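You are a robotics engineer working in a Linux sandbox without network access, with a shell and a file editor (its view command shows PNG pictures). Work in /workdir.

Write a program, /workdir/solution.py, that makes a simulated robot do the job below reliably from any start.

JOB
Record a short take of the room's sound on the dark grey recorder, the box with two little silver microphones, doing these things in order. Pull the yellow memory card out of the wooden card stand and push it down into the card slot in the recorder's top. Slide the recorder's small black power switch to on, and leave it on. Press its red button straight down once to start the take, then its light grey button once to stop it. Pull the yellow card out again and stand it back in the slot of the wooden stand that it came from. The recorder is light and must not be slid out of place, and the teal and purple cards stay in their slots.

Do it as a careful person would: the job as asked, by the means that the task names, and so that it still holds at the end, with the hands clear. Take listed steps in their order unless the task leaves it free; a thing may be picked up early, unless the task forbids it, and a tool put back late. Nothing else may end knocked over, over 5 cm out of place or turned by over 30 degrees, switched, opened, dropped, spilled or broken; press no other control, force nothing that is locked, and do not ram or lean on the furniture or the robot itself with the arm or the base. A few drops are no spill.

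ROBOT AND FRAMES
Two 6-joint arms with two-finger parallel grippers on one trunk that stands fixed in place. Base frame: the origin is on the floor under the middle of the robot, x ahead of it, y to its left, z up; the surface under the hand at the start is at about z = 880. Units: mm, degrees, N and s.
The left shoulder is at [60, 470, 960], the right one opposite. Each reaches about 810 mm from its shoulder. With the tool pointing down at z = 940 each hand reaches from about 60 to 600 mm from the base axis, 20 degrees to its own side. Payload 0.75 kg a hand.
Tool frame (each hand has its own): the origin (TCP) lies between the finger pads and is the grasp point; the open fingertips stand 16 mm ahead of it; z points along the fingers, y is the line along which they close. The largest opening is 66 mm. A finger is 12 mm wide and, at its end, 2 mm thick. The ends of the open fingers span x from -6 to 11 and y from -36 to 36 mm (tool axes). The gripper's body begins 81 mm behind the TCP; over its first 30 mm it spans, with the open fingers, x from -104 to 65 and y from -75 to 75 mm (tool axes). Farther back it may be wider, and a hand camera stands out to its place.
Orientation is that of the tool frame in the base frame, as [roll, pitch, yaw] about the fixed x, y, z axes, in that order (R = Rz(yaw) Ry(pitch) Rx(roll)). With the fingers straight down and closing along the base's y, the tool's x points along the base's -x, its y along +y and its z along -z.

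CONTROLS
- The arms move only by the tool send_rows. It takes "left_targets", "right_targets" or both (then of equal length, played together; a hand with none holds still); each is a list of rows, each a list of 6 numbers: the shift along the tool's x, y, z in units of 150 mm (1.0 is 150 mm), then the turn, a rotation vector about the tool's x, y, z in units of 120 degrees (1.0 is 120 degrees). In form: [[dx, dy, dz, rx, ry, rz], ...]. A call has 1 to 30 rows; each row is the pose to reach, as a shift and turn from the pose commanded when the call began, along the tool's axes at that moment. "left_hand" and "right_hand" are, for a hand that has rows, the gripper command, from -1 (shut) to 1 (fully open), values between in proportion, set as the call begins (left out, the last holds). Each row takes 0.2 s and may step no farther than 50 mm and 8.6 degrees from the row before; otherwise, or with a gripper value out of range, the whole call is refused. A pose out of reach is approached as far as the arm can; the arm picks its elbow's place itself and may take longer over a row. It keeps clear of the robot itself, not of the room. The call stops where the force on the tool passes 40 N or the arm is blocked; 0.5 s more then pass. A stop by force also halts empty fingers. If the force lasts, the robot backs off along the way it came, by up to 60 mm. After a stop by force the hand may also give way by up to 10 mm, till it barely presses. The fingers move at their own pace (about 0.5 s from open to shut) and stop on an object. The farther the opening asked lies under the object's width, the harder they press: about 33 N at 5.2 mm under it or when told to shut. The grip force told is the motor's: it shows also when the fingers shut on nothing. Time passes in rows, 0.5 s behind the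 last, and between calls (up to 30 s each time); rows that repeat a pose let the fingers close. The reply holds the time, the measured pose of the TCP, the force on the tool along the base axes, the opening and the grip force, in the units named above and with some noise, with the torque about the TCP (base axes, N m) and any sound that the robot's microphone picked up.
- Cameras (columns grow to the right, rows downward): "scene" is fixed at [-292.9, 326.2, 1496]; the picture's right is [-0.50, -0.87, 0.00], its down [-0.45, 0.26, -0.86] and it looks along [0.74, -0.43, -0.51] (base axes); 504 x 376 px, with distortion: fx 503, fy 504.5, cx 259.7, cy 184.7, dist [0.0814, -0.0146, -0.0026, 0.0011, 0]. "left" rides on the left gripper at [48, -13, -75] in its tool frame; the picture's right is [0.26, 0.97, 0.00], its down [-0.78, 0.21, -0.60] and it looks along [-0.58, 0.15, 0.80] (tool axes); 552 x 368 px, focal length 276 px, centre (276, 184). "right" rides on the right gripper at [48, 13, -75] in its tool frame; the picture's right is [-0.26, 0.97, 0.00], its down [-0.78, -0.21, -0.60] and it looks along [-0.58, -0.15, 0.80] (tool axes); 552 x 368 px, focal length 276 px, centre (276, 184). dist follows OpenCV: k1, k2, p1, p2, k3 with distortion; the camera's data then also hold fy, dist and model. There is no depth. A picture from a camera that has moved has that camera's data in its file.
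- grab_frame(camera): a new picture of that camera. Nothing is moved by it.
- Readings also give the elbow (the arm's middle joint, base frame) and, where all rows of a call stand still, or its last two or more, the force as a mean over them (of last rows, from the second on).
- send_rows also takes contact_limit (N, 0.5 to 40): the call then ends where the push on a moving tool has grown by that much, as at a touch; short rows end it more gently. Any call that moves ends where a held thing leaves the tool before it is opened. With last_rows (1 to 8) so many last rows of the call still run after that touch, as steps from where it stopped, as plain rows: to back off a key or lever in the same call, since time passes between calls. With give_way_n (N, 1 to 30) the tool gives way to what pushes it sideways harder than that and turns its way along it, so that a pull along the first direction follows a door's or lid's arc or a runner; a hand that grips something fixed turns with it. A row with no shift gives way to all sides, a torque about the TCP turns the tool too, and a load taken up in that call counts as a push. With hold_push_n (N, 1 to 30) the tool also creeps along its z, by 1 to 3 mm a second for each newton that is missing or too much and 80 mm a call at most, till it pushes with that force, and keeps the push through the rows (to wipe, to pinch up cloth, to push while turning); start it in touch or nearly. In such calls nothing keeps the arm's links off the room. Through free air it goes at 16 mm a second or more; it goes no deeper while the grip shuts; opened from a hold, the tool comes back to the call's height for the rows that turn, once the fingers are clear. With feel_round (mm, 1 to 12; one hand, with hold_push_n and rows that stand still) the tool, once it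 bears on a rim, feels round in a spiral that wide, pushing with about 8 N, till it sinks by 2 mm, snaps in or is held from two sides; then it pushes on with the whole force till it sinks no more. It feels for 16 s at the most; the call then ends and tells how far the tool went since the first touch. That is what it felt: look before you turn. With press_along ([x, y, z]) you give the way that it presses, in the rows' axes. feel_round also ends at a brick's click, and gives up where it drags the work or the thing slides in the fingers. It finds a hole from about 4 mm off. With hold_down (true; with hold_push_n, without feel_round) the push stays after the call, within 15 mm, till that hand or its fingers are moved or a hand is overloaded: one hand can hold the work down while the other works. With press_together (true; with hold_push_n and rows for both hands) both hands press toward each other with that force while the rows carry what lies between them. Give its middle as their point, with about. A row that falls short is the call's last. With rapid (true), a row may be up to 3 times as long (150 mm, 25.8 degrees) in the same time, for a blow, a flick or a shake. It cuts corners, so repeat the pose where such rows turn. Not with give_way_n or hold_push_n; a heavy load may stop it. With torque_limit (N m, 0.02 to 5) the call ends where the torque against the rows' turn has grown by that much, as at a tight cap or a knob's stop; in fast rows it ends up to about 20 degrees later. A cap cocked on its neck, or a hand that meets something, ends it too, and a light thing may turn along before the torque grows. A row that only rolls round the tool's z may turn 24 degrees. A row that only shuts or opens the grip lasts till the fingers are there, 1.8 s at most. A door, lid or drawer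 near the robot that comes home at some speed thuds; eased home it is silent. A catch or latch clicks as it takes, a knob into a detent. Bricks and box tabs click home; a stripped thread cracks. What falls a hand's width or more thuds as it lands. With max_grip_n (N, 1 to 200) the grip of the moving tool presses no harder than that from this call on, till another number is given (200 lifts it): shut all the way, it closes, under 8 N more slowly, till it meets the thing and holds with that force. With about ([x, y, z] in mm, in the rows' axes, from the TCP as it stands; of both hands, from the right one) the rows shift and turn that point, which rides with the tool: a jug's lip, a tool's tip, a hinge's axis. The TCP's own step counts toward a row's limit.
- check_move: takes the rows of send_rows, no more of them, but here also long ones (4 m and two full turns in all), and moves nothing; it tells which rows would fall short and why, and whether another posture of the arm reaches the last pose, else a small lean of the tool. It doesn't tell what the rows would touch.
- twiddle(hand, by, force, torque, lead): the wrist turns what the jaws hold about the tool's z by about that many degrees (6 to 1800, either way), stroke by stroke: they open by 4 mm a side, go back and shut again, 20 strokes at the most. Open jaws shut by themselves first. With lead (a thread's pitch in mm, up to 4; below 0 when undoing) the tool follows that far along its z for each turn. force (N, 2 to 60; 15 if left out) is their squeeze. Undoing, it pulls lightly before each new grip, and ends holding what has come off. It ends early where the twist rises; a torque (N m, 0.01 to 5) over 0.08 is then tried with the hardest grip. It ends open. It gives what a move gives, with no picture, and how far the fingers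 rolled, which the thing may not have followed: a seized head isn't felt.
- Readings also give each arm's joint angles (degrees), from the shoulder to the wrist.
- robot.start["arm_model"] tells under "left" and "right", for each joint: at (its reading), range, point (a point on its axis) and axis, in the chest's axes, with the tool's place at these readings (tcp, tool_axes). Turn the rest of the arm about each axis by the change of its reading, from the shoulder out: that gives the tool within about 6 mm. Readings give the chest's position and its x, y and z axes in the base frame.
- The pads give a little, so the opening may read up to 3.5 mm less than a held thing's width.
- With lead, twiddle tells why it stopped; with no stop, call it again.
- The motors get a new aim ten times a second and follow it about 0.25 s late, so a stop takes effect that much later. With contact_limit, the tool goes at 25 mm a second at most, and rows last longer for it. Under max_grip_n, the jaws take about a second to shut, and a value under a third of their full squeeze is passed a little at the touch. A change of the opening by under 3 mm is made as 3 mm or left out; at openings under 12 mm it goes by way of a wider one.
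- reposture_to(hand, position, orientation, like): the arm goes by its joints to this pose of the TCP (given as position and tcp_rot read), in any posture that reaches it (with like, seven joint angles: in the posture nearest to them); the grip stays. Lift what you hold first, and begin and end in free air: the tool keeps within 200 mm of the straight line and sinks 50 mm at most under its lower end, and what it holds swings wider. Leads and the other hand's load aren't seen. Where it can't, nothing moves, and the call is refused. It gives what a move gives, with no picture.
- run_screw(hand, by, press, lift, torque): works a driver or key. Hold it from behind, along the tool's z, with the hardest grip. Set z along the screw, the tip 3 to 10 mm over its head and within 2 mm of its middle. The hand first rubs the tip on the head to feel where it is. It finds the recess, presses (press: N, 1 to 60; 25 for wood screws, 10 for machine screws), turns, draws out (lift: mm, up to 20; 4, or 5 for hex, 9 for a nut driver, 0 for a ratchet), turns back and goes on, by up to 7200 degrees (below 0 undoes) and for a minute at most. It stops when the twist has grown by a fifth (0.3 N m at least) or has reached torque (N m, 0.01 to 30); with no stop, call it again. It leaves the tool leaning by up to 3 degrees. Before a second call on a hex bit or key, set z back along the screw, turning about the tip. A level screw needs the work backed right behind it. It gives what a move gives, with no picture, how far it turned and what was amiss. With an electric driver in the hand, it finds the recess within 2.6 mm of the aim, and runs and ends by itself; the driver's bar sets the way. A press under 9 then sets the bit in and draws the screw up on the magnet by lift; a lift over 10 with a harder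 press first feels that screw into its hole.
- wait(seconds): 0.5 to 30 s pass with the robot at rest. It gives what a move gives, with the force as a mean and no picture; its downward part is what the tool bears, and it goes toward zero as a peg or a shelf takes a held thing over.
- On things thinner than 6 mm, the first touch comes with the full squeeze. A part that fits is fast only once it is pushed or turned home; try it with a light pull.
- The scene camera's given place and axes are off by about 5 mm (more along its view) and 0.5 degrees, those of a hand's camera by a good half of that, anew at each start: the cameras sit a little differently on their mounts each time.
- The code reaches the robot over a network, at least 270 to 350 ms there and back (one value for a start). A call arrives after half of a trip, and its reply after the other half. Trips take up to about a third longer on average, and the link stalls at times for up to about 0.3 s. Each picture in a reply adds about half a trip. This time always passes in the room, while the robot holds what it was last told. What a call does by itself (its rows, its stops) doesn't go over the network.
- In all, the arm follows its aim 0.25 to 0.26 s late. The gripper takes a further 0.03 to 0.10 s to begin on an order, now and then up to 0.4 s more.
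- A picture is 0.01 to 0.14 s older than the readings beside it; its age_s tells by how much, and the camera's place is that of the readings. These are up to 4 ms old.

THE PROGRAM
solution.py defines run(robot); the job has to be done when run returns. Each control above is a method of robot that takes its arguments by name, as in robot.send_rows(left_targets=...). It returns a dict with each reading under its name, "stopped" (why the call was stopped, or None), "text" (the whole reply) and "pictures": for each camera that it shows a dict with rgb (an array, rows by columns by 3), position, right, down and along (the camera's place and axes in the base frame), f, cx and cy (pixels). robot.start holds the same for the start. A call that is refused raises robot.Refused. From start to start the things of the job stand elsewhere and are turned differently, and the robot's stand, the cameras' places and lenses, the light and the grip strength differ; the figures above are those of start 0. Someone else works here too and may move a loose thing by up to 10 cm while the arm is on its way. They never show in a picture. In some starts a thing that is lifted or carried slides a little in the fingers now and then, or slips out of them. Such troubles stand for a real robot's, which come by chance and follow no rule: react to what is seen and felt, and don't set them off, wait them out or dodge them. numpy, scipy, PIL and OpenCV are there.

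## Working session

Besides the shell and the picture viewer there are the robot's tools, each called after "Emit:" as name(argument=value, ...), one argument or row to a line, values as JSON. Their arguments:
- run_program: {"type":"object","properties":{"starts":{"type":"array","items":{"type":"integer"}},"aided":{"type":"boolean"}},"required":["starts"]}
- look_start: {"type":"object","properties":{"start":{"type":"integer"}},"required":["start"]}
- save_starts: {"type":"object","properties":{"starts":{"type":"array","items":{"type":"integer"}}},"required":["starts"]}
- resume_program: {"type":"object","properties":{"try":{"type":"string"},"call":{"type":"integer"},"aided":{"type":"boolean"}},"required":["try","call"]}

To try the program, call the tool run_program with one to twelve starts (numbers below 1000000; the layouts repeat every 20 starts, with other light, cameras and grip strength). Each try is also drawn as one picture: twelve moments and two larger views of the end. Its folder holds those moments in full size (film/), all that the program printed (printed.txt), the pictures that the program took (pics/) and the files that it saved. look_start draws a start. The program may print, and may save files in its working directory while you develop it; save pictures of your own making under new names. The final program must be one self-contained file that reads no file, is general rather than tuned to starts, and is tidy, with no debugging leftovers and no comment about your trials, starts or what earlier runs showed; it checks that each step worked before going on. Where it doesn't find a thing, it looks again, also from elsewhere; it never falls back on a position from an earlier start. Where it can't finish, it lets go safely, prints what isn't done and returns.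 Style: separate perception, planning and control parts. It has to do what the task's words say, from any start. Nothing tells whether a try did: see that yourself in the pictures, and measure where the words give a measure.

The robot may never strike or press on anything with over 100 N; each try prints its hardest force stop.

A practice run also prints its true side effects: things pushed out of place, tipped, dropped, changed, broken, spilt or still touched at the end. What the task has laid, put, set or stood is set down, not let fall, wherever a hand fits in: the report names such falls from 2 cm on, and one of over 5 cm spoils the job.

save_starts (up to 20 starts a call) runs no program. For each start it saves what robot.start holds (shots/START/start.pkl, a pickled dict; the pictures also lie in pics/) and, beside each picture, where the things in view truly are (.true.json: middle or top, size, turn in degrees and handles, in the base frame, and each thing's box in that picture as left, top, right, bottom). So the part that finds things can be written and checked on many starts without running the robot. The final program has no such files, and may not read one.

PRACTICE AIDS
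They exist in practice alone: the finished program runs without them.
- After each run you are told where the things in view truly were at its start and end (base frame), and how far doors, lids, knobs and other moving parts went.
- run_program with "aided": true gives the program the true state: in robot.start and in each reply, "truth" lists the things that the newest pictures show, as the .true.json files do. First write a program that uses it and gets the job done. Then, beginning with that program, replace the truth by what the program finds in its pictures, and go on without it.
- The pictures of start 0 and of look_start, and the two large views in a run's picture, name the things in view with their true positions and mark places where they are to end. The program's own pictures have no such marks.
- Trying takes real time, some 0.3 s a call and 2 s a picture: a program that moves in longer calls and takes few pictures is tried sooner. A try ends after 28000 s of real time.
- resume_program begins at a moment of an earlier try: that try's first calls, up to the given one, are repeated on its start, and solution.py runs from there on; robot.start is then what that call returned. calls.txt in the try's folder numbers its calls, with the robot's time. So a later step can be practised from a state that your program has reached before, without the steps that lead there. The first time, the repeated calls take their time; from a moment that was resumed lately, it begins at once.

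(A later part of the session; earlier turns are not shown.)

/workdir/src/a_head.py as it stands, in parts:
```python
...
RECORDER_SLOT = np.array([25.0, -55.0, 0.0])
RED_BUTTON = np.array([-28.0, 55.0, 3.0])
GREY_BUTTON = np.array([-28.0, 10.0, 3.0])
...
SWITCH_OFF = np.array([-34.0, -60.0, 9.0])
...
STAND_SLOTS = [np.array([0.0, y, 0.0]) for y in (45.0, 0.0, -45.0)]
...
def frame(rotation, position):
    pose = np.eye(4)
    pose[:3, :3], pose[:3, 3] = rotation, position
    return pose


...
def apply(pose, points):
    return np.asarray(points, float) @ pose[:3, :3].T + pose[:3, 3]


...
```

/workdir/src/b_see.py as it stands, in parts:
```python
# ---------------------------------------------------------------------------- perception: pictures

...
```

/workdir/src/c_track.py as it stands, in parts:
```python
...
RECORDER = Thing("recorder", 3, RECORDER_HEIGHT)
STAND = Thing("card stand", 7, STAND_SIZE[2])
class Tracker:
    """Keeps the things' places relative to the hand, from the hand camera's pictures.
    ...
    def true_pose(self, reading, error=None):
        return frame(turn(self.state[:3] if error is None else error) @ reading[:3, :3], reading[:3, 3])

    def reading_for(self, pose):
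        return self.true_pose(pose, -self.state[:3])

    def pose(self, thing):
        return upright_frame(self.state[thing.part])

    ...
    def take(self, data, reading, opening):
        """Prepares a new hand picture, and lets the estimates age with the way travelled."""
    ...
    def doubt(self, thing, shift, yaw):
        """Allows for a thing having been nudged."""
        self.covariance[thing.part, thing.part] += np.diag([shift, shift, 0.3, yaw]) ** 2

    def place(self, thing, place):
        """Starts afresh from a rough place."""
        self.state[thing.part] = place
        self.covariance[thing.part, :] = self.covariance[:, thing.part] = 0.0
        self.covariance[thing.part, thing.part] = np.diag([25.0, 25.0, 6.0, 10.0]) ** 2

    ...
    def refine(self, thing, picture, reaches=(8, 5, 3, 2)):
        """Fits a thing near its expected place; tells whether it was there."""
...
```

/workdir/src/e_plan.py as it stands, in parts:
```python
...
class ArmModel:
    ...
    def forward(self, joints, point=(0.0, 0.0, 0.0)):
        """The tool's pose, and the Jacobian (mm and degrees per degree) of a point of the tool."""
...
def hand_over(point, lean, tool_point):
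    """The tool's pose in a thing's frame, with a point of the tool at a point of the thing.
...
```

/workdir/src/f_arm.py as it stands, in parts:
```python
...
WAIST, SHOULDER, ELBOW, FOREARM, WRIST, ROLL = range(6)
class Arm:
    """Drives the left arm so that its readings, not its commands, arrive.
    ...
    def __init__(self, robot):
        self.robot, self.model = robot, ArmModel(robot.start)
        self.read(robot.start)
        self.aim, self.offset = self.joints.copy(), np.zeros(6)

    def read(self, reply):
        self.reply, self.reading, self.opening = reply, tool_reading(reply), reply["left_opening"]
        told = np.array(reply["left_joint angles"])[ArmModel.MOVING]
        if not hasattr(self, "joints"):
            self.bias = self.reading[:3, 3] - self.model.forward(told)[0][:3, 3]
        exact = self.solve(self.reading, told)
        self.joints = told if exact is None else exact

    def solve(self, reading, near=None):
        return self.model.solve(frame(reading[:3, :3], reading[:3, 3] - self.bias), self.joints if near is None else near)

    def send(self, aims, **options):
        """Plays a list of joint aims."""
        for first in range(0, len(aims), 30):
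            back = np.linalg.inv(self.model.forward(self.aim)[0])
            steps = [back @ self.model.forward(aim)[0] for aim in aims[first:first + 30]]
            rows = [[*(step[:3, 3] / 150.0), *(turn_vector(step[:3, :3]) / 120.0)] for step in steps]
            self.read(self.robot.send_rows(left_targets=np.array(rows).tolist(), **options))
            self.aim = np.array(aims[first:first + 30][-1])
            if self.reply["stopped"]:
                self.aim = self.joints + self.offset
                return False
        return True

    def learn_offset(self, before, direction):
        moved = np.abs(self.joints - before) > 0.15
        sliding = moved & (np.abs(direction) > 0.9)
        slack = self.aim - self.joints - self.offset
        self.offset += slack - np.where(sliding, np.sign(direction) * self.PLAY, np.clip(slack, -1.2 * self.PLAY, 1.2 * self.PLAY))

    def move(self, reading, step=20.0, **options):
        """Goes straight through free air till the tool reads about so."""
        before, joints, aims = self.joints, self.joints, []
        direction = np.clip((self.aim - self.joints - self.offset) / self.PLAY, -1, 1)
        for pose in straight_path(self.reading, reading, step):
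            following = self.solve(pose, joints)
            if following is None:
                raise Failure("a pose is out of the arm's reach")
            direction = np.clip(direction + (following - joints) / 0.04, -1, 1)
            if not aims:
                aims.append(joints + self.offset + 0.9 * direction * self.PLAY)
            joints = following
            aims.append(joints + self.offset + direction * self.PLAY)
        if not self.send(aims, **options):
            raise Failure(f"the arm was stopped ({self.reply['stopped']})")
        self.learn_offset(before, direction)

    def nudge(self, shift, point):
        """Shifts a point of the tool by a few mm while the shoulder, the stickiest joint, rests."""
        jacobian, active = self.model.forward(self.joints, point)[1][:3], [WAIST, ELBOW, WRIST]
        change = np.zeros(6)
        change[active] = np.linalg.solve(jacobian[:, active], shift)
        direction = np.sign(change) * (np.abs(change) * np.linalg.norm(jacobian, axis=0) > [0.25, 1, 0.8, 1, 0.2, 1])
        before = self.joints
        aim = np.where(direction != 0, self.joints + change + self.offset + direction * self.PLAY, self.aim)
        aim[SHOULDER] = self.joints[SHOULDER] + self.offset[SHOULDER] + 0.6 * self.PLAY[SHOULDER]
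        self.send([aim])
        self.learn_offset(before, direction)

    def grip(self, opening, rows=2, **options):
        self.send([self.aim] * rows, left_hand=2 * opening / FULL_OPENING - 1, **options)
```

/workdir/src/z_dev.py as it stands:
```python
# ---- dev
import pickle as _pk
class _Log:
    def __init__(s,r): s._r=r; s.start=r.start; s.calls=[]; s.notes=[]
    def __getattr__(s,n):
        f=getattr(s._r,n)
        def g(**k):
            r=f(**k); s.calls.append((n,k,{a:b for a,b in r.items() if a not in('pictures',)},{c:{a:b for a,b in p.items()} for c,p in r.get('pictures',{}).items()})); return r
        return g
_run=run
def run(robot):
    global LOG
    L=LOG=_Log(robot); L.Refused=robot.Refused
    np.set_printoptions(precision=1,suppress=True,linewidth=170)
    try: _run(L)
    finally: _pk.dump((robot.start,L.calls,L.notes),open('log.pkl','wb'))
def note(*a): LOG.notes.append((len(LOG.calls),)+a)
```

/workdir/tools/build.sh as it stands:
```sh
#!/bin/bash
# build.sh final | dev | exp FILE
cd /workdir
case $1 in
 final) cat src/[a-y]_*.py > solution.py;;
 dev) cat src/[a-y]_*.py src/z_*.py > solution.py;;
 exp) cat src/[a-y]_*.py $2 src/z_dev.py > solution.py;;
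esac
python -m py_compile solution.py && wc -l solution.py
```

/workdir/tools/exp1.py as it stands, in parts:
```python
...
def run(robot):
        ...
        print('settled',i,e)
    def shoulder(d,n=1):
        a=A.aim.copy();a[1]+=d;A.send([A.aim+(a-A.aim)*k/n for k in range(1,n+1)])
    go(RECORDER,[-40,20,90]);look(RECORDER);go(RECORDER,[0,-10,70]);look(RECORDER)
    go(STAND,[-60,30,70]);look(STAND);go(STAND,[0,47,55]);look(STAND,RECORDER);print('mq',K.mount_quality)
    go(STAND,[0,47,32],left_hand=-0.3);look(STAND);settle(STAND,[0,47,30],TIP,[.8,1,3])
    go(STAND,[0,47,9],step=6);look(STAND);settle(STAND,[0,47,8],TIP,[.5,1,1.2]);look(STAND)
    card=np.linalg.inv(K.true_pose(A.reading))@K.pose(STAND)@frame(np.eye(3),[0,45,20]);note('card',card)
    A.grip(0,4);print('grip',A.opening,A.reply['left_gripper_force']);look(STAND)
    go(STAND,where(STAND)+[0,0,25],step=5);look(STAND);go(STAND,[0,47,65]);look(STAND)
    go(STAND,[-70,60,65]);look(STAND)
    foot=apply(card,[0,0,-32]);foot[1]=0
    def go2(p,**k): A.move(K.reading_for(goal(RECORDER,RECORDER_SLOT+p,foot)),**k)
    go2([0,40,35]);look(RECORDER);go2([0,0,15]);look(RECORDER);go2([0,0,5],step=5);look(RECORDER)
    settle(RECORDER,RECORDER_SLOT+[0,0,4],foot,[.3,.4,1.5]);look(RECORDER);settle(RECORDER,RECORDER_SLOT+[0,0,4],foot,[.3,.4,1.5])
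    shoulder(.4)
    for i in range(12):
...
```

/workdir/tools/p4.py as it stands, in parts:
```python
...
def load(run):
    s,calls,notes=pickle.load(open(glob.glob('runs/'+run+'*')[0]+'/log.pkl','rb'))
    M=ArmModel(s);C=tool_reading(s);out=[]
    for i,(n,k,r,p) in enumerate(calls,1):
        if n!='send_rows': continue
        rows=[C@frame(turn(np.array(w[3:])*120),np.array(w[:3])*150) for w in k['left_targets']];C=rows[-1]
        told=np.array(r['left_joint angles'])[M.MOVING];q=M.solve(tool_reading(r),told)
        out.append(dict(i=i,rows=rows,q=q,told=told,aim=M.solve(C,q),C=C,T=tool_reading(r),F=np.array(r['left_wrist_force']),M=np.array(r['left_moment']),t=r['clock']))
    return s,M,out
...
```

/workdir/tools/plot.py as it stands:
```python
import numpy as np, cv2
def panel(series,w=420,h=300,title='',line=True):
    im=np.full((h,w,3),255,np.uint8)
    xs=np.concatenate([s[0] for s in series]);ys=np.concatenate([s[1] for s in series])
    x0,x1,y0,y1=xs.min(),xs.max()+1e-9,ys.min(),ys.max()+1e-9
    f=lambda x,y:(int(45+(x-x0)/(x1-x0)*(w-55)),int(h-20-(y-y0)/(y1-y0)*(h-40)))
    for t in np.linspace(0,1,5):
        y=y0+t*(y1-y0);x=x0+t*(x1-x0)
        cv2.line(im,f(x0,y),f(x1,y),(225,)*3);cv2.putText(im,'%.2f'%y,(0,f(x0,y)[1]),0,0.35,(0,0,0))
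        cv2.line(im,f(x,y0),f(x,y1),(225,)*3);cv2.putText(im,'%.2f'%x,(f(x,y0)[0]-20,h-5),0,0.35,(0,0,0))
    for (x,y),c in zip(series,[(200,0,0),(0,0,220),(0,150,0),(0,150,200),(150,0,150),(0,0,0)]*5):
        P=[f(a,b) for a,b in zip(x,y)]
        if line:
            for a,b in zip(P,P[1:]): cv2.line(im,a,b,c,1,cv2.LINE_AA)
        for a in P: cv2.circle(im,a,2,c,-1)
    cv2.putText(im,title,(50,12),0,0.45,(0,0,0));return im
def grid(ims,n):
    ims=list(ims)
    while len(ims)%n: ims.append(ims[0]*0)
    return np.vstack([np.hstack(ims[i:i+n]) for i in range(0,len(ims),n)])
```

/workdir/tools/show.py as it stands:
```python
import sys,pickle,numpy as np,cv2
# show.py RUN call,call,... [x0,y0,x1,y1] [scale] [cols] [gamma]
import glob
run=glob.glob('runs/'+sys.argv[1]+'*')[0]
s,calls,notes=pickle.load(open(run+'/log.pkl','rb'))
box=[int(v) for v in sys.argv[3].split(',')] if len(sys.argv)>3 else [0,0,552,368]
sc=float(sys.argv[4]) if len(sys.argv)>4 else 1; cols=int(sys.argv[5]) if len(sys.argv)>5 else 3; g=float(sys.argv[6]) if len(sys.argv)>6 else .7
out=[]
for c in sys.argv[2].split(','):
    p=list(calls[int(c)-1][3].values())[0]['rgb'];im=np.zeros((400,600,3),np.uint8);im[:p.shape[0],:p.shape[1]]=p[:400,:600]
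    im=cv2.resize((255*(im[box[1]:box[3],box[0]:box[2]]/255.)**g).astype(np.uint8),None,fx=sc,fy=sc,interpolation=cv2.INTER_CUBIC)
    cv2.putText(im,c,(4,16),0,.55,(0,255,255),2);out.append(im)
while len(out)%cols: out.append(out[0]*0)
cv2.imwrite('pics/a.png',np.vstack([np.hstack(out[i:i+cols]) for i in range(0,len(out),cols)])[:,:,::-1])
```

View /workdir/pics/a.png

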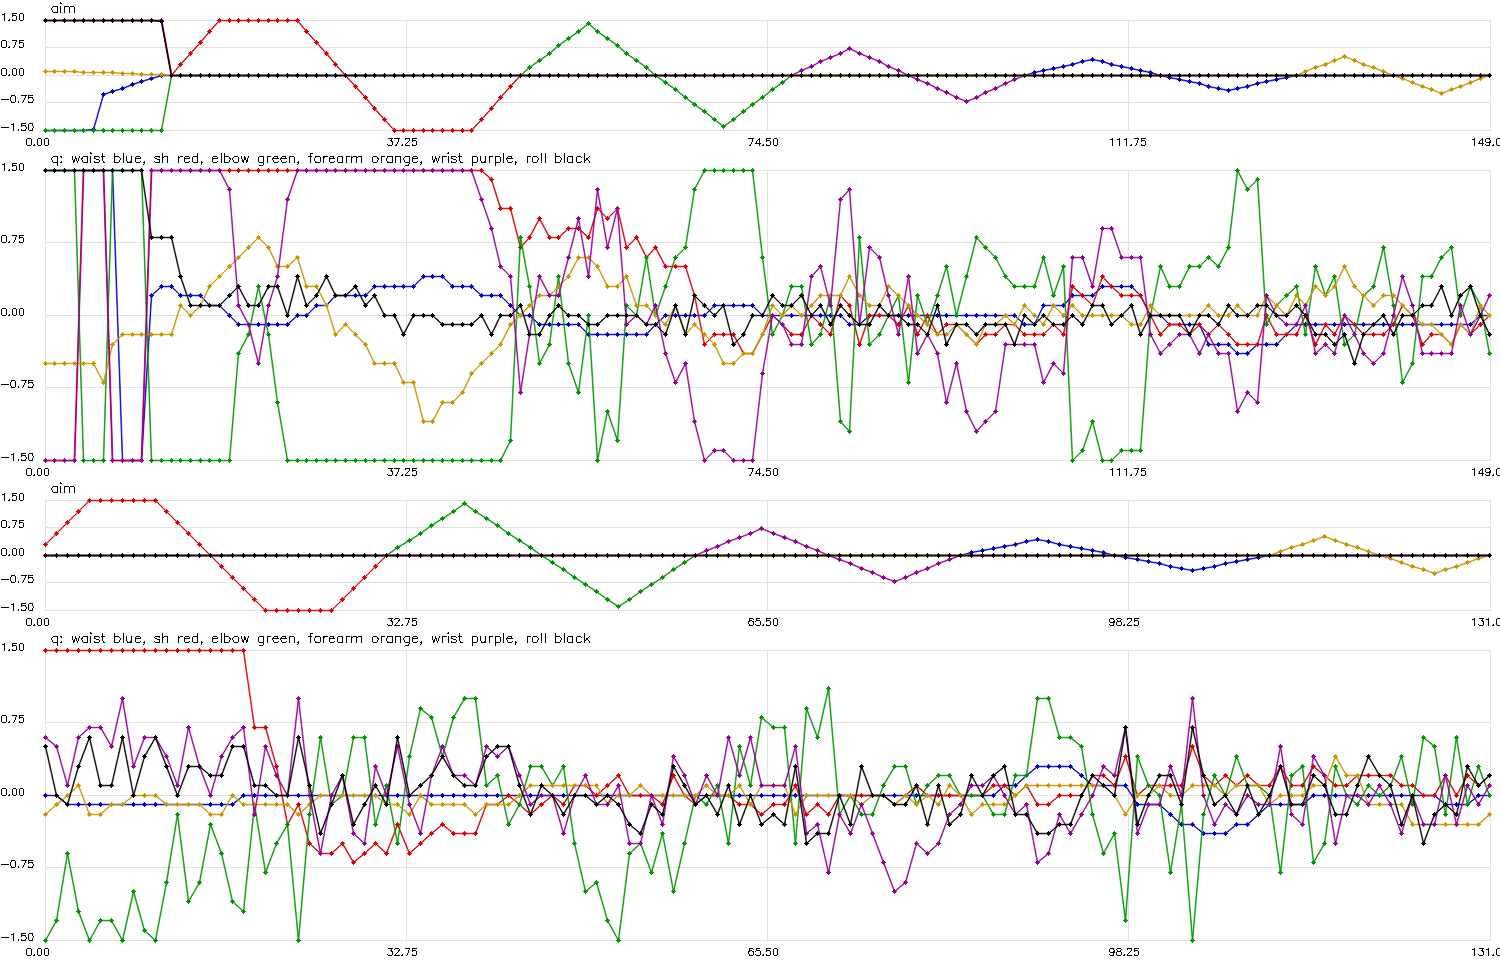

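```bash
cd /workdir; python - <<'E'
s=open('src/f_arm.py').read()
a=s.index("        if not hasattr");b=s.index("    def send")
s=s[:a]+'''        exact = self.model.solve(self.reading, told)
        self.joints = told if exact is None else exact

'''+s[b:]
s=s.replace("self.solve(pose, joints)","self.model.solve(pose, joints)")
open('src/f_arm.py','w').write(s)
E
cat > tools/exp3.py <<'E'
FOOT=np.array([-9.0,0,33])
def run(robot):
    A=Arm(robot);T={t['name']:t for t in robot.start['truth']};rng=np.random.default_rng(1)
    p0=np.array(T["memory card"]['centre'])+[0,10,55];lean=35 if p0[0]>500 else 28
    A.move(hand_over(p0+[-20,120,60],lean,FOOT));A.move(hand_over(p0+[0,0,20],lean,FOOT))
    at=lambda:apply(A.reading,FOOT)
    def jac(): return A.model.forward(A.joints,FOOT)[1]
    res={}
    for trial in range(6):
      for v in range(4):
        p=p0+[*rng.uniform(-3,3,2),0];n0=len(LOG.calls);tr=[]
        A.move(hand_over(p+[*rng.uniform(-4,4,2),30],lean,FOOT))
        if v==0:
            A.move(hand_over(p+[0,0,5],lean,FOOT),step=6)
            for i in range(8):
                e=p+[0,0,3]-at()
                if np.all(abs(e)<[.3,.4,1.5]): break
                A.nudge(e,FOOT)
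            a=A.aim.copy();a[1]+=.4
            while at()[2]>p[2] and len(tr)<15:
                tr.append(at()-p);a[1]+=.3;A.send([a])
        else:
            A.move(hand_over(p+[0,0,16],lean,FOOT),step=6)
            last=np.sign(A.aim-A.joints-A.offset)
            while at()[2]>p[2] and len(tr)<25:
                e=p-at();tr.append(-e);J=jac();dz=[0,2,1.2,2][v]
                d=np.linalg.solve(J,[.7*e[0],.7*e[1],-dz,0,0,0])
                if abs(d[0])*np.linalg.norm(J[:2,0])>.15 and np.sign(d[0])!=last[0]:
                    last[0]=np.sign(d[0]);d+=np.linalg.solve(J,[*(J[:2,0]*last[0]*.2),0,0,0,0])
                if v==3 and abs(d[2])>.1 and np.sign(d[2])!=last[2]:
                    last[2]=np.sign(d[2]);d[2]+=last[2]*.4
                A.send([A.aim+d])
        tr.append(at()-p);tr=np.array(tr);k=tr[-2,2]/(tr[-2,2]-tr[-1,2]) if len(tr)>1 else 0
        x=tr[-2]+k*(tr[-1]-tr[-2]) if len(tr)>1 else tr[-1]
        res.setdefault(v,[]).append([*x[:2],*tr[-1,:2],len(LOG.calls)-n0]);note(v,tr)
    for v,r in res.items():
        r=np.array(r);print(v,'cross',np.abs(r[:,:2]).max(1),'after',np.abs(r[:,2:4]).max(1),'calls',r[:,4].mean())
    print(A.joints)
E
tools/build.sh exp tools/exp3.py
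```

```text
559 solution.py
```

Emit:
run_program(
  starts=[0,7],
  aided=true,
)

```text
start 0: the program ran to its end; ended at 439 s after 392 calls; force stops 0; side effects: none; picture: runs/010_start0/film.png
truly, at the start (base frame, mm): memory card middle [424.0, 95.0, 902.0], turned -90.0 degrees; recorder's card slot top [469.0, 175.0, 906.0], turned -90.0 degrees; recorder power switch middle [410.0, 170.0, 923.0], slid to 0.0 (shut 0.0, open 12.0); recorder's red button middle [416.0, 285.0, 920.0], slid to -0.0 (shut 0.0, open 2.0); recorder's grey button middle [416.0, 240.0, 920.0], slid to -0.0 (shut 0.0, open 2.0); card stand's left slot top [424.0, 95.0, 886.0], turned -90.0 degrees; aux channel fader middle [315.0, -458.0, 939.0], slid to -0.0 (shut 0.0, open 56.0); effects channel fader middle [317.0, -489.0, 939.0], slid to -0.0 (shut 0.0, open 56.0); computer channel fader middle [314.0, -427.0, 939.0], slid to -0.0 (shut 0.0, open 56.0); keys channel fader middle [313.0, -396.0, 939.0], slid to -0.0 (shut 0.0, open 56.0); main fader middle [319.0, -550.0, 939.0], slid to -0.0 (shut 0.0, open 56.0); aux pan knob middle [408.0, -454.0, 951.0], turned to 135.0 degrees (shut 0.0, open 270.0); effects pan knob middle [410.0, -485.0, 951.0], turned to 135.0 degrees (shut 0.0, open 270.0); guitar channel fader middle [311.0, -365.0, 939.0], slid to -0.0 (shut 0.0, open 56.0); computer pan knob middle [407.0, -423.0, 951.0], turned to 135.0 degrees (shut 0.0, open 270.0); keys pan knob middle [406.0, -392.0, 951.0], turned to 135.0 degrees (shut 0.0, open 270.0)
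truly, at the end (base frame, mm): memory card middle [424.0, 95.0, 902.0], turned -90.0 degrees; recorder's card slot top [469.0, 175.0, 906.0], turned -90.0 degrees; recorder power switch middle [410.0, 170.0, 923.0], slid to 0.0 (shut 0.0, open 12.0); recorder's red button middle [416.0, 285.0, 920.0], slid to -0.0 (shut 0.0, open 2.0); recorder's grey button middle [416.0, 240.0, 920.0], slid to -0.0 (shut 0.0, open 2.0); card stand's left slot top [424.0, 95.0, 886.0], turned -90.0 degrees; aux channel fader middle [315.0, -458.0, 939.0], slid to -0.0 (shut 0.0, open 56.0); effects channel fader middle [317.0, -489.0, 939.0], slid to -0.0 (shut 0.0, open 56.0); memory card middle [424.0, 50.0, 902.0], turned -90.0 degrees; computer channel fader middle [314.0, -427.0, 939.0], slid to -0.0 (shut 0.0, open 56.0); card stand middle [424.0, 50.0, 889.0], turned -90.0 degrees; keys channel fader middle [313.0, -396.0, 939.0], slid to -0.0 (shut 0.0, open 56.0); main fader middle [319.0, -550.0, 939.0], slid to -0.0 (shut 0.0, open 56.0); memory card middle [424.0, 5.0, 902.0], turned -90.0 degrees; aux pan knob middle [408.0, -454.0, 951.0], turned to 135.0 degrees (shut 0.0, open 270.0); effects pan knob middle [410.0, -485.0, 951.0], turned to 135.0 degrees (shut 0.0, open 270.0)
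truly, parts that move: recorder power switch slides from 0 (shut) to 12 (open) mm: 0 at the start, 0 to 0 on the way, 0 at the end; recorder's red button slides from 0 (shut) to 2 (open) mm: -0 at the start, -0 to -0 on the way, -0 at the end; recorder's grey button slides from 0 (shut) to 2 (open) mm: -0 at the start, -0 to -0 on the way, -0 at the end; aux channel fader slides from 0 (shut) to 56 (open) mm: -0 at the start, -0 to -0 on the way, -0 at the end; effects channel fader slides from 0 (shut) to 56 (open) mm: -0 at the start, -0 to -0 on the way, -0 at the end; computer channel fader slides from 0 (shut) to 56 (open) mm: -0 at the start, -0 to -0 on the way, -0 at the end; keys channel fader slides from 0 (shut) to 56 (open) mm: -0 at the start, -0 to -0 on the way, -0 at the end; main fader slides from 0 (shut) to 56 (open) mm: -0 at the start, -0 to -0 on the way, -0 at the end
0 cross [0.4 1.4 1.2 0.7 1.5 1.2] after [0.9 1.2 1.1 0.7 1.9 1.7] calls 11.0
1 cross [0.4 0.5 0.9 0.2 0.5 0.8] after [0.5 0.7 0.9 0.2 0.8 0.6] calls 15.833333333333334
2 cross [0.5 0.8 0.5 0.3 0.3 0.4] after [0.2 0.7 0.6 0.4 0.3 0.4] calls 23.833333333333332
3 cross [0.7 0.7 0.8 0.8 0.4 1.2] after [1.1 0.6 0.9 0.8 0.3 1.2] calls 14.333333333333334
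[ 36.3  19.5  81.3  24.8  63.8 118.8]

start 7: the program crashed; ended at 17 s after 10 calls; force stops 0; side effects: none; picture: runs/010_start7/film.png
truly, at the start (base frame, mm): memory card middle [543.0, 45.0, 902.0], turned -90.0 degrees; recorder's card slot top [588.0, 125.0, 906.0], turned -90.0 degrees; recorder power switch middle [529.0, 120.0, 923.0], slid to 0.0 (shut 0.0, open 12.0); recorder's red button middle [535.0, 235.0, 920.0], slid to -0.0 (shut 0.0, open 2.0); recorder's grey button middle [535.0, 190.0, 920.0], slid to -0.0 (shut 0.0, open 2.0); card stand's left slot top [543.0, 45.0, 886.0], turned -90.0 degrees; effects channel fader middle [367.0, -539.0, 939.0], slid to -0.0 (shut 0.0, open 56.0); aux channel fader middle [365.0, -508.0, 939.0], slid to -0.0 (shut 0.0, open 56.0); main fader middle [369.0, -600.0, 939.0], slid to -0.0 (shut 0.0, open 56.0); computer channel fader middle [364.0, -477.0, 939.0], slid to -0.0 (shut 0.0, open 56.0); keys channel fader middle [363.0, -446.0, 939.0], slid to -0.0 (shut 0.0, open 56.0); headphones middle [490.0, 520.0, 917.0], turned -70.0 degrees; guitar channel fader middle [361.0, -415.0, 939.0], slid to -0.0 (shut 0.0, open 56.0); effects pan knob middle [460.0, -535.0, 951.0], turned to 135.0 degrees (shut 0.0, open 270.0); aux pan knob middle [458.0, -504.0, 951.0], turned to 135.0 degrees (shut 0.0, open 270.0); computer pan knob middle [457.0, -473.0, 951.0], turned to 135.0 degrees (shut 0.0, open 270.0)
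truly, at the end (base frame, mm): memory card middle [543.0, 45.0, 902.0], turned -90.0 degrees; recorder's card slot top [588.0, 125.0, 906.0], turned -90.0 degrees; recorder power switch middle [529.0, 120.0, 923.0], slid to 0.0 (shut 0.0, open 12.0); recorder's red button middle [535.0, 235.0, 920.0], slid to -0.0 (shut 0.0, open 2.0); recorder's grey button middle [535.0, 190.0, 920.0], slid to -0.0 (shut 0.0, open 2.0); card stand's left slot top [543.0, 45.0, 886.0], turned -90.0 degrees; memory card middle [543.0, 0.0, 902.0], turned -90.0 degrees; card stand middle [543.0, 0.0, 889.0], turned -90.0 degrees; desk recorder middle [587.0, 180.0, 899.0], turned -90.0 degrees; memory card middle [543.0, -45.0, 902.0], turned -90.0 degrees; effects channel fader middle [367.0, -539.0, 939.0], slid to -0.0 (shut 0.0, open 56.0); aux channel fader middle [365.0, -508.0, 939.0], slid to -0.0 (shut 0.0, open 56.0); main fader middle [369.0, -600.0, 939.0], slid to -0.0 (shut 0.0, open 56.0); computer channel fader middle [364.0, -477.0, 939.0], slid to -0.0 (shut 0.0, open 56.0); keys channel fader middle [363.0, -446.0, 939.0], slid to -0.0 (shut 0.0, open 56.0); desk lamp button middle [582.0, -170.0, 902.0], slid to -0.0 (shut 0.0, open 2.0)
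truly, parts that move: recorder power switch slides from 0 (shut) to 12 (open) mm: 0 at the start, 0 to 0 on the way, 0 at the end; recorder's red button slides from 0 (shut) to 2 (open) mm: -0 at the start, -0 to -0 on the way, -0 at the end; recorder's grey button slides from 0 (shut) to 2 (open) mm: -0 at the start, -0 to -0 on the way, -0 at the end; effects channel fader slides from 0 (shut) to 56 (open) mm: -0 at the start, -0 to -0 on the way, -0 at the end; aux channel fader slides from 0 (shut) to 56 (open) mm: -0 at the start, -0 to -0 on the way, -0 at the end; main fader slides from 0 (shut) to 56 (open) mm: -0 at the start, -0 to -0 on the way, -0 at the end; computer channel fader slides from 0 (shut) to 56 (open) mm: -0 at the start, -0 to -0 on the way, -0 at the end; keys channel fader slides from 0 (shut) to 56 (open) mm: -0 at the start, -0 to -0 on the way, -0 at the end
Traceback (most recent call last):
  File "solution.py", line 557, in run
    try: _run(L)
         ~~~~^^^
  File "solution.py", line 516, in run
    A.move(hand_over(p+[*rng.uniform(-4,4,2),30],lean,FOOT))
    ~~~~~~^^^^^^^^^^^^^^^^^^^^^^^^^^^^^^^^^^^^^^^^^^^^^^^^^^
  File "solution.py", line 479, in move
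    raise Failure("a pose is out of the arm's reach")
<run_path>.Failure: a pose is out of the arm's reach
```

```bash
cd /workdir
cat > tools/p6.py <<'E'
import sys; sys.path.insert(0,'tools')
from plot import *
import pickle,glob
ims=[]
for run in sys.argv[1:]:
  s,calls,notes=pickle.load(open(glob.glob('runs/'+run+'*')[0]+'/log.pkl','rb'))
  for v in sorted({n[1] for n in notes})[-3:]:
    T=[n[2] for n in notes if n[1]==v]
    for j in (0,1): ims.append(panel([(-t[:,2],np.clip(t[:,j],-2,2)) for t in T],title=f'{run} v{v} '+'xy'[j],w=380,h=250))
cv2.imwrite('pics/a.png',grid(ims,4))
E
python tools/p6.py 010_start0
```

```text
(no output)
```

View /workdir/pics/a.png

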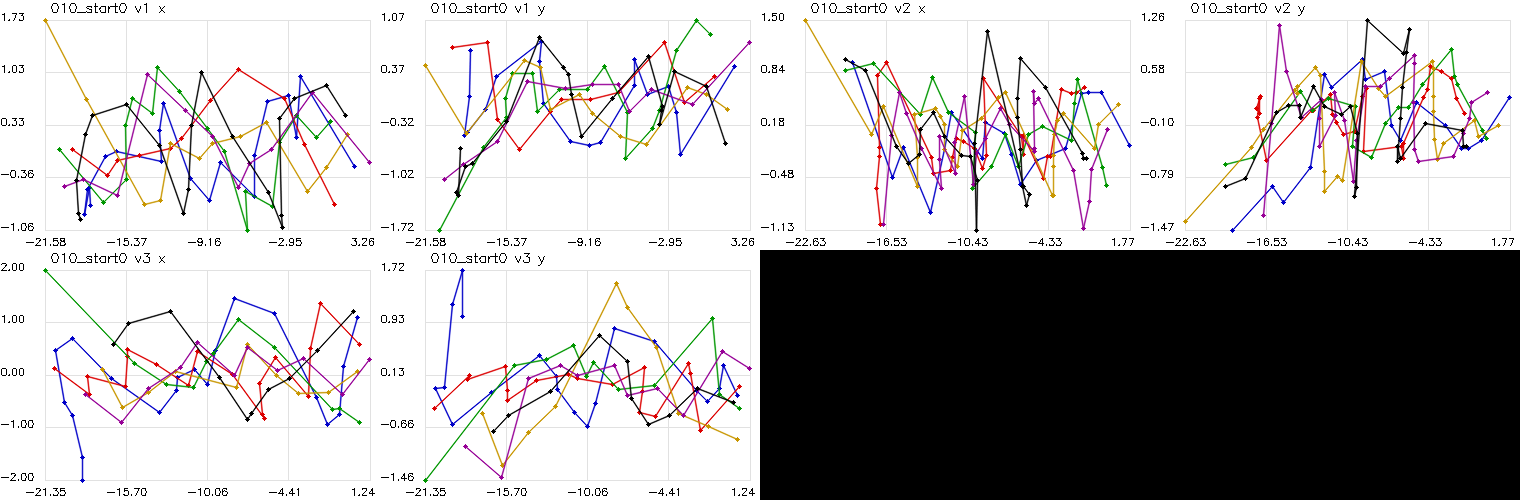

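```bash
cd /workdir; python - <<'E'
s=open('src/f_arm.py').read()
a=s.index("    def nudge");b=s.index("    def grip")
s=s[:a]+'''    def shift(self, shift):
        """Shifts the aim a little without turning it, and takes up the waist's play if that reverses."""
        jacobian = self.model.forward(self.joints)[1]
        swing = jacobian[:3, WAIST]
        waist = np.linalg.solve(jacobian, [*shift, 0, 0, 0])[WAIST]
        if waist * self.waist_direction * np.linalg.norm(swing) < -0.15:
            self.waist_direction *= -1
            shift = shift + swing * self.waist_direction * 1.5 * self.PLAY[WAIST]
        self.send([self.aim + np.linalg.solve(jacobian, [*shift, 0, 0, 0])])

'''+s[b:]
s=s.replace("        self.learn_offset(before, direction)\n\n    def shift","        self.learn_offset(before, direction)\n        self.waist_direction = 1 if direction[WAIST] > 0 else -1\n\n    def shift")
s=s.replace("self.aim, self.offset = self.joints.copy(), np.zeros(6)","self.aim, self.offset, self.waist_direction = self.joints.copy(), np.zeros(6), 1")
open('src/f_arm.py','w').write(s)
E
cat > tools/exp4.py <<'E'
TIP=np.array([3.0,0,16]);CORNER=np.array([-1.5,0,16])
def run(robot):
    A=Arm(robot);K=Tracker(robot.start);T={t['name']:t for t in robot.start['truth']}
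    K.take(robot.start['pictures']['left'],A.reading,66)
    K.place(RECORDER,[*(np.array(T["recorder's card slot"]['top'])[:2]-[25,-55]),918,0])
    K.place(STAND,[*(np.array(T["memory card"]['centre'])[:2]-[0,45]),898,0])
    L=[35 if T["memory card"]['centre'][0]>500 else 25]
    def go(th,p,tp=TIP,**k): A.move(K.reading_for(K.pose(th)@hand_over(np.array(p,float),L[0],tp)),**k)
    def where(th,tp=TIP): return apply(np.linalg.inv(K.pose(th))@K.true_pose(A.reading),tp)
    def look(*ths):
        P=K.take(robot.grab_frame(camera='left')['pictures']['left'],A.reading,A.opening)
        for th in ths:
            a=where(th);ok=K.refine(th,P)
            if not ok: print(len(LOG.calls),th.name[:4],ok,K.quality)
        note('look',K.state.copy(),K.mount.copy(),A.reading.copy(),A.opening)
    def tr(n): return [t.get('now',t.get('centre')) for t in A.reply.get('truth',[]) if t['name']==n][:1]
    def lower(th,p,tp,over=6,watch=None,dz=1.2):
        p=np.array(p,float);lead=0
        for i in range(45):
            e=p-where(th,tp);z=where(th,tp)[2]
            if e[2]>-.6 and np.abs(e[:2]).max()<.6: break
            d=np.array([.7*e[0],.7*e[1],np.clip(e[2],-dz,0)]);A.shift(K.pose(th)[:3,:3]@d)
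            lead=max(0,lead-d[2]+(where(th,tp)[2]-z)) if (e[2]>-16 and over) else 0
            note('low',where(th,tp)-p,A.reply['left_wrist_force'],A.aim-A.joints)
            if watch: print('  ',where(th,tp)-p,A.reply['left_wrist_force'][2],'%.1f'%lead,tr(watch),[k for k in A.reply if k not in KEYS])
            if over and lead>over: break
        print(len(LOG.calls),'lowered',i,where(th,tp)-p,'%.1f'%lead)
    KEYS=set(robot.start)|{'left_mean force','right_mean force','taken',"left joints allow a turn about the tool's z of"}
    def pick(th,slot):
        go(th,slot+[0,2,55]);look(th);go(th,slot+[0,2,28],left_hand=-0.3);look(th);lower(th,slot+[0,2,8],TIP,0);look(th)
        card=np.linalg.inv(K.true_pose(A.reading))@K.pose(th)@frame(np.eye(3),slot+[0,0,20]);note('card',card)
        A.grip(0,4,max_grip_n=200);look(th);go(th,where(th)+[0,0,22],step=4);look(th);K.doubt(th,2,1)
        foot=apply(card,[0,0,-32]);foot[1]=0;return foot
    def put(th,slot,foot):
        go(th,slot+[0,0,22],foot);look(th);go(th,slot+[0,0,12],foot,step=5);look(th);lower(th,slot+[0,0,3],foot,0);look(th)
        lower(th,slot+[0,0,-20],foot,9);look(th);A.shift(np.array([0,0,9.]));A.grip(24,3);go(th,where(th)+[0,0,35],step=6);look(th)
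    go(RECORDER,[-40,20,80]);look(RECORDER);go(RECORDER,[0,-10,60]);look(RECORDER)
    go(STAND,[-60,45,65]);look(STAND)
    foot=pick(STAND,STAND_SLOTS[0]);go(STAND,[-45,45,45],foot);look(STAND);put(RECORDER,RECORDER_SLOT,foot)
    lean=L[0];L[0]=max(10,lean-10)
    on=SWITCH_OFF+[12.3,0,0]
    go(RECORDER,on+[0,0,35]);A.grip(44);look(RECORDER);go(RECORDER,on+[0,0,12],step=5);look(RECORDER);lower(RECORDER,on+[0,0,-4],TIP,0);look(RECORDER)
    for w in (30,22,16,9):
        A.grip(w,4,max_grip_n=8);look(RECORDER);print(w,A.opening,A.reply['left_gripper_force'],tr('recorder power switch'),where(RECORDER),K.state[3:7],[(k,A.reply[k]) for k in A.reply if k not in KEYS and k!='truth'])
    A.grip(30,3,max_grip_n=200);go(RECORDER,on+[0,0,30],step=6);A.grip(66)
    for b,n in ((RED_BUTTON,"recorder's red button"),(GREY_BUTTON,"recorder's grey button")):
        go(RECORDER,b+[10,20,45],CORNER);look(RECORDER);go(RECORDER,b+[0,0,10],CORNER,step=8,left_hand=-1);look(RECORDER)
        lower(RECORDER,b+[0,0,-12],CORNER,10,n,1.5);look(RECORDER)
        go(RECORDER,b+[0,0,20],CORNER,step=6);A.grip(66)
    go(RECORDER,[0,20,55]);look(RECORDER);L[0]=lean
    foot=pick(RECORDER,RECORDER_SLOT);go(STAND,[-45,45,45],foot);look(STAND);K.empty_slot=STAND_SLOTS[0];put(STAND,STAND_SLOTS[0],foot)
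    go(STAND,[-60,45,65],left_hand=1);look(STAND)
E
tools/build.sh exp tools/exp4.py
```

```text
572 solution.py
```

Emit:
run_program(
  starts=[0],
  aided=true,
)

```text
start 0: the program ran to its end; ended at 243 s after 216 calls; force stops 0; side effects: none; picture: runs/011_start0/film.png
truly, at the start (base frame, mm): memory card middle [424.0, 95.0, 902.0], turned -90.0 degrees; recorder's card slot top [469.0, 175.0, 906.0], turned -90.0 degrees; recorder power switch middle [410.0, 170.0, 923.0], slid to 0.0 (shut 0.0, open 12.0); recorder's red button middle [416.0, 285.0, 920.0], slid to -0.0 (shut 0.0, open 2.0); recorder's grey button middle [416.0, 240.0, 920.0], slid to -0.0 (shut 0.0, open 2.0); card stand's left slot top [424.0, 95.0, 886.0], turned -90.0 degrees; aux channel fader middle [315.0, -458.0, 939.0], slid to -0.0 (shut 0.0, open 56.0); effects channel fader middle [317.0, -489.0, 939.0], slid to -0.0 (shut 0.0, open 56.0); computer channel fader middle [314.0, -427.0, 939.0], slid to -0.0 (shut 0.0, open 56.0); keys channel fader middle [313.0, -396.0, 939.0], slid to -0.0 (shut 0.0, open 56.0); main fader middle [319.0, -550.0, 939.0], slid to -0.0 (shut 0.0, open 56.0); aux pan knob middle [408.0, -454.0, 951.0], turned to 135.0 degrees (shut 0.0, open 270.0); effects pan knob middle [410.0, -485.0, 951.0], turned to 135.0 degrees (shut 0.0, open 270.0); guitar channel fader middle [311.0, -365.0, 939.0], slid to -0.0 (shut 0.0, open 56.0); computer pan knob middle [407.0, -423.0, 951.0], turned to 135.0 degrees (shut 0.0, open 270.0); keys pan knob middle [406.0, -392.0, 951.0], turned to 135.0 degrees (shut 0.0, open 270.0)
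truly, at the end (base frame, mm): memory card middle [421.0, 96.0, 902.0], turned -89.0 degrees; recorder's card slot top [470.0, 175.0, 906.0], turned -90.0 degrees; recorder power switch middle [423.0, 169.0, 923.0], slid to 11.3 (shut 0.0, open 12.0); recorder's red button middle [417.0, 284.0, 920.0], slid to -0.0 (shut 0.0, open 2.0); recorder's grey button middle [417.0, 239.0, 920.0], slid to -0.0 (shut 0.0, open 2.0); card stand's left slot top [422.0, 95.0, 886.0], turned -89.0 degrees; aux channel fader middle [315.0, -458.0, 939.0], slid to -0.0 (shut 0.0, open 56.0); effects channel fader middle [317.0, -489.0, 939.0], slid to -0.0 (shut 0.0, open 56.0); computer channel fader middle [314.0, -427.0, 939.0], slid to -0.0 (shut 0.0, open 56.0); memory card middle [423.0, 50.0, 902.0], turned -89.0 degrees; card stand middle [423.0, 50.0, 889.0], turned -89.0 degrees; keys channel fader middle [313.0, -396.0, 939.0], slid to -0.0 (shut 0.0, open 56.0); main fader middle [319.0, -550.0, 939.0], slid to -0.0 (shut 0.0, open 56.0); memory card middle [423.0, 5.0, 902.0], turned -89.0 degrees; aux pan knob middle [408.0, -454.0, 951.0], turned to 135.0 degrees (shut 0.0, open 270.0); effects pan knob middle [410.0, -485.0, 951.0], turned to 135.0 degrees (shut 0.0, open 270.0)
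truly, parts that move: recorder power switch slides from 0 (shut) to 12 (open) mm: 0 at the start, 0 to 11.3 on the way, 11.3 at the end; recorder's red button slides from 0 (shut) to 2 (open) mm: -0 at the start, -0 to 2 on the way, -0 at the end; recorder's grey button slides from 0 (shut) to 2 (open) mm: -0 at the start, -0 to 2 on the way, -0 at the end; aux channel fader slides from 0 (shut) to 56 (open) mm: -0 at the start, -0 to -0 on the way, -0 at the end; effects channel fader slides from 0 (shut) to 56 (open) mm: -0 at the start, -0 to -0 on the way, -0 at the end; computer channel fader slides from 0 (shut) to 56 (open) mm: -0 at the start, -0 to -0 on the way, -0 at the end; keys channel fader slides from 0 (shut) to 56 (open) mm: -0 at the start, -0 to -0 on the way, -0 at the end; main fader slides from 0 (shut) to 56 (open) mm: -0 at the start, -0 to -0 on the way, -0 at the end
28 lowered 18 [-0.4  0.3 -0.6] 0.0
49 lowered 10 [-0.6 -0.  -1.4] 0.0
68 lowered 17 [ 1.  -1.   6.5] 9.0
92 lowered 14 [-0.4  0.3 -0.5] 0.0
30 29.0 0.0 [2.7] [-22.8 -60.3   3.6] [444.2 233.3 921.3   0.6] []
22 23.2 0.0 [5.3] [-23.  -60.1   3. ] [444.2 233.3 921.1   0.6] []
16 17.6 0.1 [7.9] [-23.2 -60.    2.5] [444.3 233.2 921.1   0.6] []
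9 11.7 0.2 [10.7] [-23.9 -60.6   2.5] [444.4 233.3 921.    0.6] []
   [-0.3 -0.1 18.9] 6.9 0.0 [-0.0] []
   [-0.8 -0.1 16.1] 6.0 0.0 [-0.0] []
   [-0.4 -0.2 15.8] 6.3 0.0 [-0.0] []
   [ 0.  -0.  14.5] 7.0 0.2 [-0.0] []
   [ 0.2 -0.4 12.9] 7.2 0.1 [-0.0] []
   [-0.2  0.2 11.5] 7.8 0.2 [0.2] []
   [-0.2  0.2 10.5] 7.7 0.7 [1.2] ['heard']
   [ 0.   0.1 10. ] 8.1 1.7 [1.7] []
   [ 0.3 -0.   9.6] 11.6 2.8 [2.0] []
   [ 0.9 -0.4  9.5] 14.7 4.2 [2.0] []
   [ 1.1 -0.4  9.3] 19.7 5.5 [2.0] []
   [ 1.1 -0.5  9.2] 20.8 6.9 [2.0] []
   [ 1.2 -0.4  9.2] 22.0 8.4 [2.0] []
   [ 1.2 -0.5  9.2] 22.7 9.9 [2.0] []
   [ 1.2 -0.5  9.2] 23.9 11.4 [2.0] []
123 lowered 14 [ 1.2 -0.5  9.2] 11.4
   [ 0.2 -2.2 21.2] 7.1 0.0 [-0.0] []
   [ 0.3 -0.2 19.6] 7.7 0.0 [-0.0] []
   [-0.8  0.6 17.1] 7.1 0.0 [-0.0] []
   [-0.8  0.8 15.7] 3.1 0.0 [-0.0] []
   [-0.9 -0.1 14. ] 3.9 0.0 [-0.0] []
   [-0.7 -0.3 13.6] 4.8 1.1 [-0.0] []
   [-0.1 -0.3 12.4] 5.9 1.4 [-0.0] []
   [-0.1 -0.5 11.7] 8.0 2.2 [0.4] []
   [ 0.6 -0.5 11. ] 8.2 3.0 [1.0] []
   [ 1.  -0.7  9.8] 10.6 3.3 [2.0] ['heard']
   [ 1.3 -1.   9.6] 15.9 4.6 [2.0] []
   [ 1.4 -1.   9.5] 17.6 6.0 [2.0] []
   [ 1.4 -1.   9.5] 18.4 7.5 [2.0] []
   [ 1.4 -0.9  9.6] 16.6 9.0 [2.0] []
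   [ 1.4 -0.9  9.6] 18.1 10.6 [2.0] []
145 lowered 14 [ 1.4 -0.9  9.6] 10.6
170 lowered 16 [-0.1 -0.1  0.2] 0.0
190 lowered 9 [ 0.  -0.4 -1.2] 0.0
209 lowered 17 [-0.6 -0.3  9.8] 9.2
```

```bash
cd /workdir; head -22 runs/011_start0/printed.txt
```

```text
28 lowered 18 [-0.4  0.3 -0.6] 0.0
49 lowered 10 [-0.6 -0.  -1.4] 0.0
68 lowered 17 [ 1.  -1.   6.5] 9.0
92 lowered 14 [-0.4  0.3 -0.5] 0.0
30 29.0 0.0 [2.7] [-22.8 -60.3   3.6] [444.2 233.3 921.3   0.6] []
22 23.2 0.0 [5.3] [-23.  -60.1   3. ] [444.2 233.3 921.1   0.6] []
16 17.6 0.1 [7.9] [-23.2 -60.    2.5] [444.3 233.2 921.1   0.6] []
9 11.7 0.2 [10.7] [-23.9 -60.6   2.5] [444.4 233.3 921.    0.6] []
   [-0.3 -0.1 18.9] 6.9 0.0 [-0.0] []
   [-0.8 -0.1 16.1] 6.0 0.0 [-0.0] []
   [-0.4 -0.2 15.8] 6.3 0.0 [-0.0] []
   [ 0.  -0.  14.5] 7.0 0.2 [-0.0] []
   [ 0.2 -0.4 12.9] 7.2 0.1 [-0.0] []
   [-0.2  0.2 11.5] 7.8 0.2 [0.2] []
   [-0.2  0.2 10.5] 7.7 0.7 [1.2] ['heard']
   [ 0.   0.1 10. ] 8.1 1.7 [1.7] []
   [ 0.3 -0.   9.6] 11.6 2.8 [2.0] []
   [ 0.9 -0.4  9.5] 14.7 4.2 [2.0] []
   [ 1.1 -0.4  9.3] 19.7 5.5 [2.0] []
   [ 1.1 -0.5  9.2] 20.8 6.9 [2.0] []
   [ 1.2 -0.4  9.2] 22.0 8.4 [2.0] []
   [ 1.2 -0.5  9.2] 22.7 9.9 [2.0] []
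```

```bash
cd /workdir; python - <<'E'
import pickle,numpy as np
s,calls,notes=pickle.load(open('runs/011_start0/log.pkl','rb'))
for i,(n,k,r,p) in enumerate(calls,1):
    if 'heard' in r: print(i,repr(r['heard']),[l for l in r['text'].split('\n') if 'heard' in l])
print([i for i,c in enumerate(calls,1) if c[0]=='grab_frame'])
print({(k,str(r[k])[:60]) for n,_,r,p in calls for k in r if k=='taken'}.pop())
E
python tools/show.py 011 77,93,101,106,127,149 0,0,552,368 1 3
```

```text
115 'click' ['heard: click']
140 'click, click' ['heard: click, click']
[2, 4, 6, 8, 10, 29, 31, 33, 35, 37, 39, 50, 69, 73, 76, 78, 93, 95, 97, 99, 101, 106, 108, 124, 128, 130, 146, 150, 152, 154, 171, 173, 175, 177, 179, 181, 191, 210, 214, 216]
('taken', '')Traceback (most recent call last):
  File "/workdir/tools/show.py", line 10, in <module>
    p=list(calls[int(c)-1][3].values())[0]['rgb'];im=np.zeros((400,600,3),np.uint8);im[:p.shape[0],:p.shape[1]]=p[:400,:600]
      ~~~~~~~~~~~~~~~~~~~~~~~~~~~~~~~~~^^^
IndexError: list index out of range
```

```bash
cd /workdir; python tools/show.py 011 78,93,101,106,128,150 0,0,552,368 1 3
```

```text
(no output)
```

View /workdir/pics/a.png

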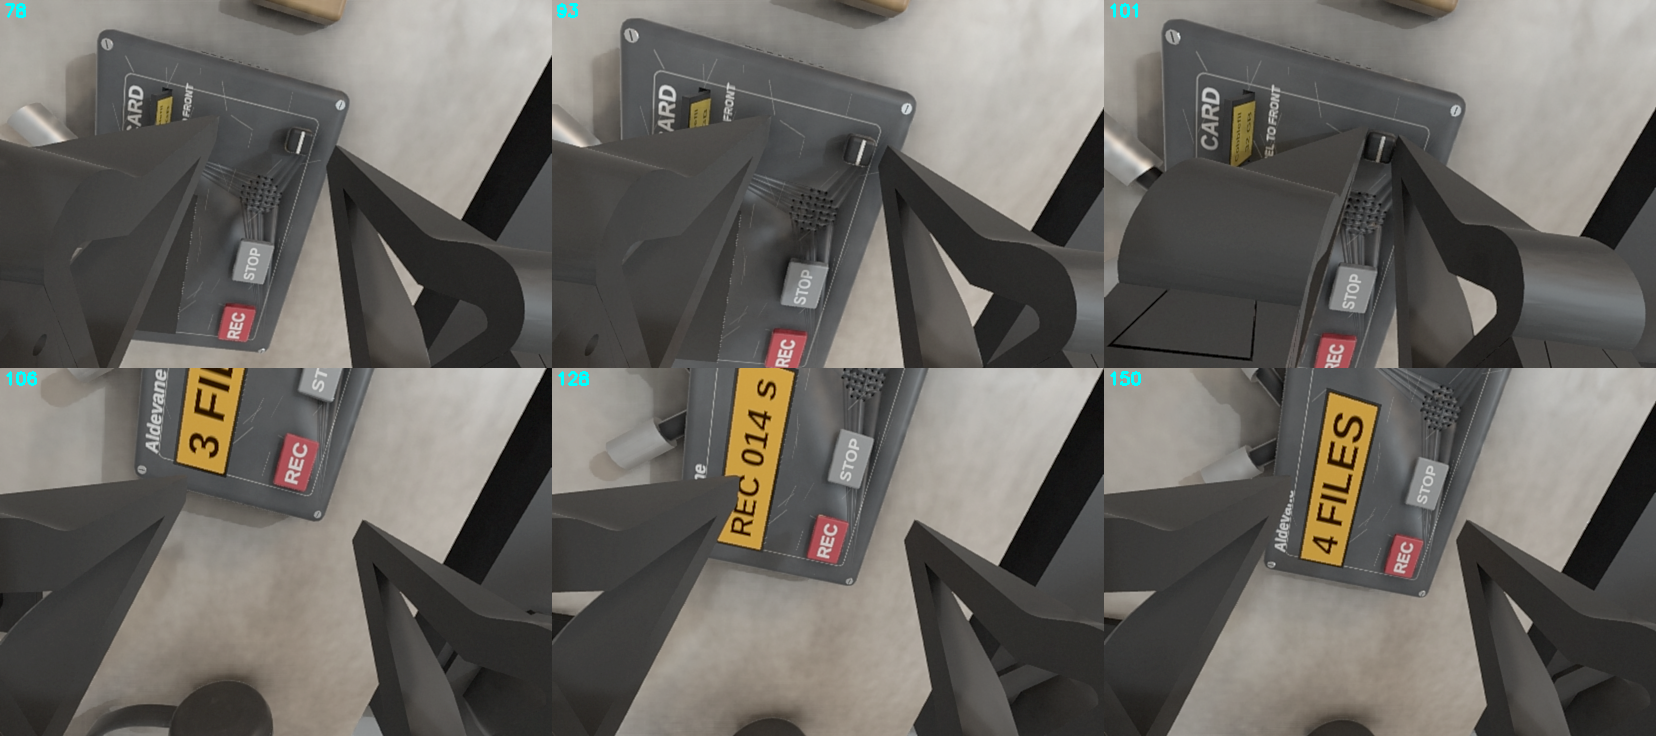

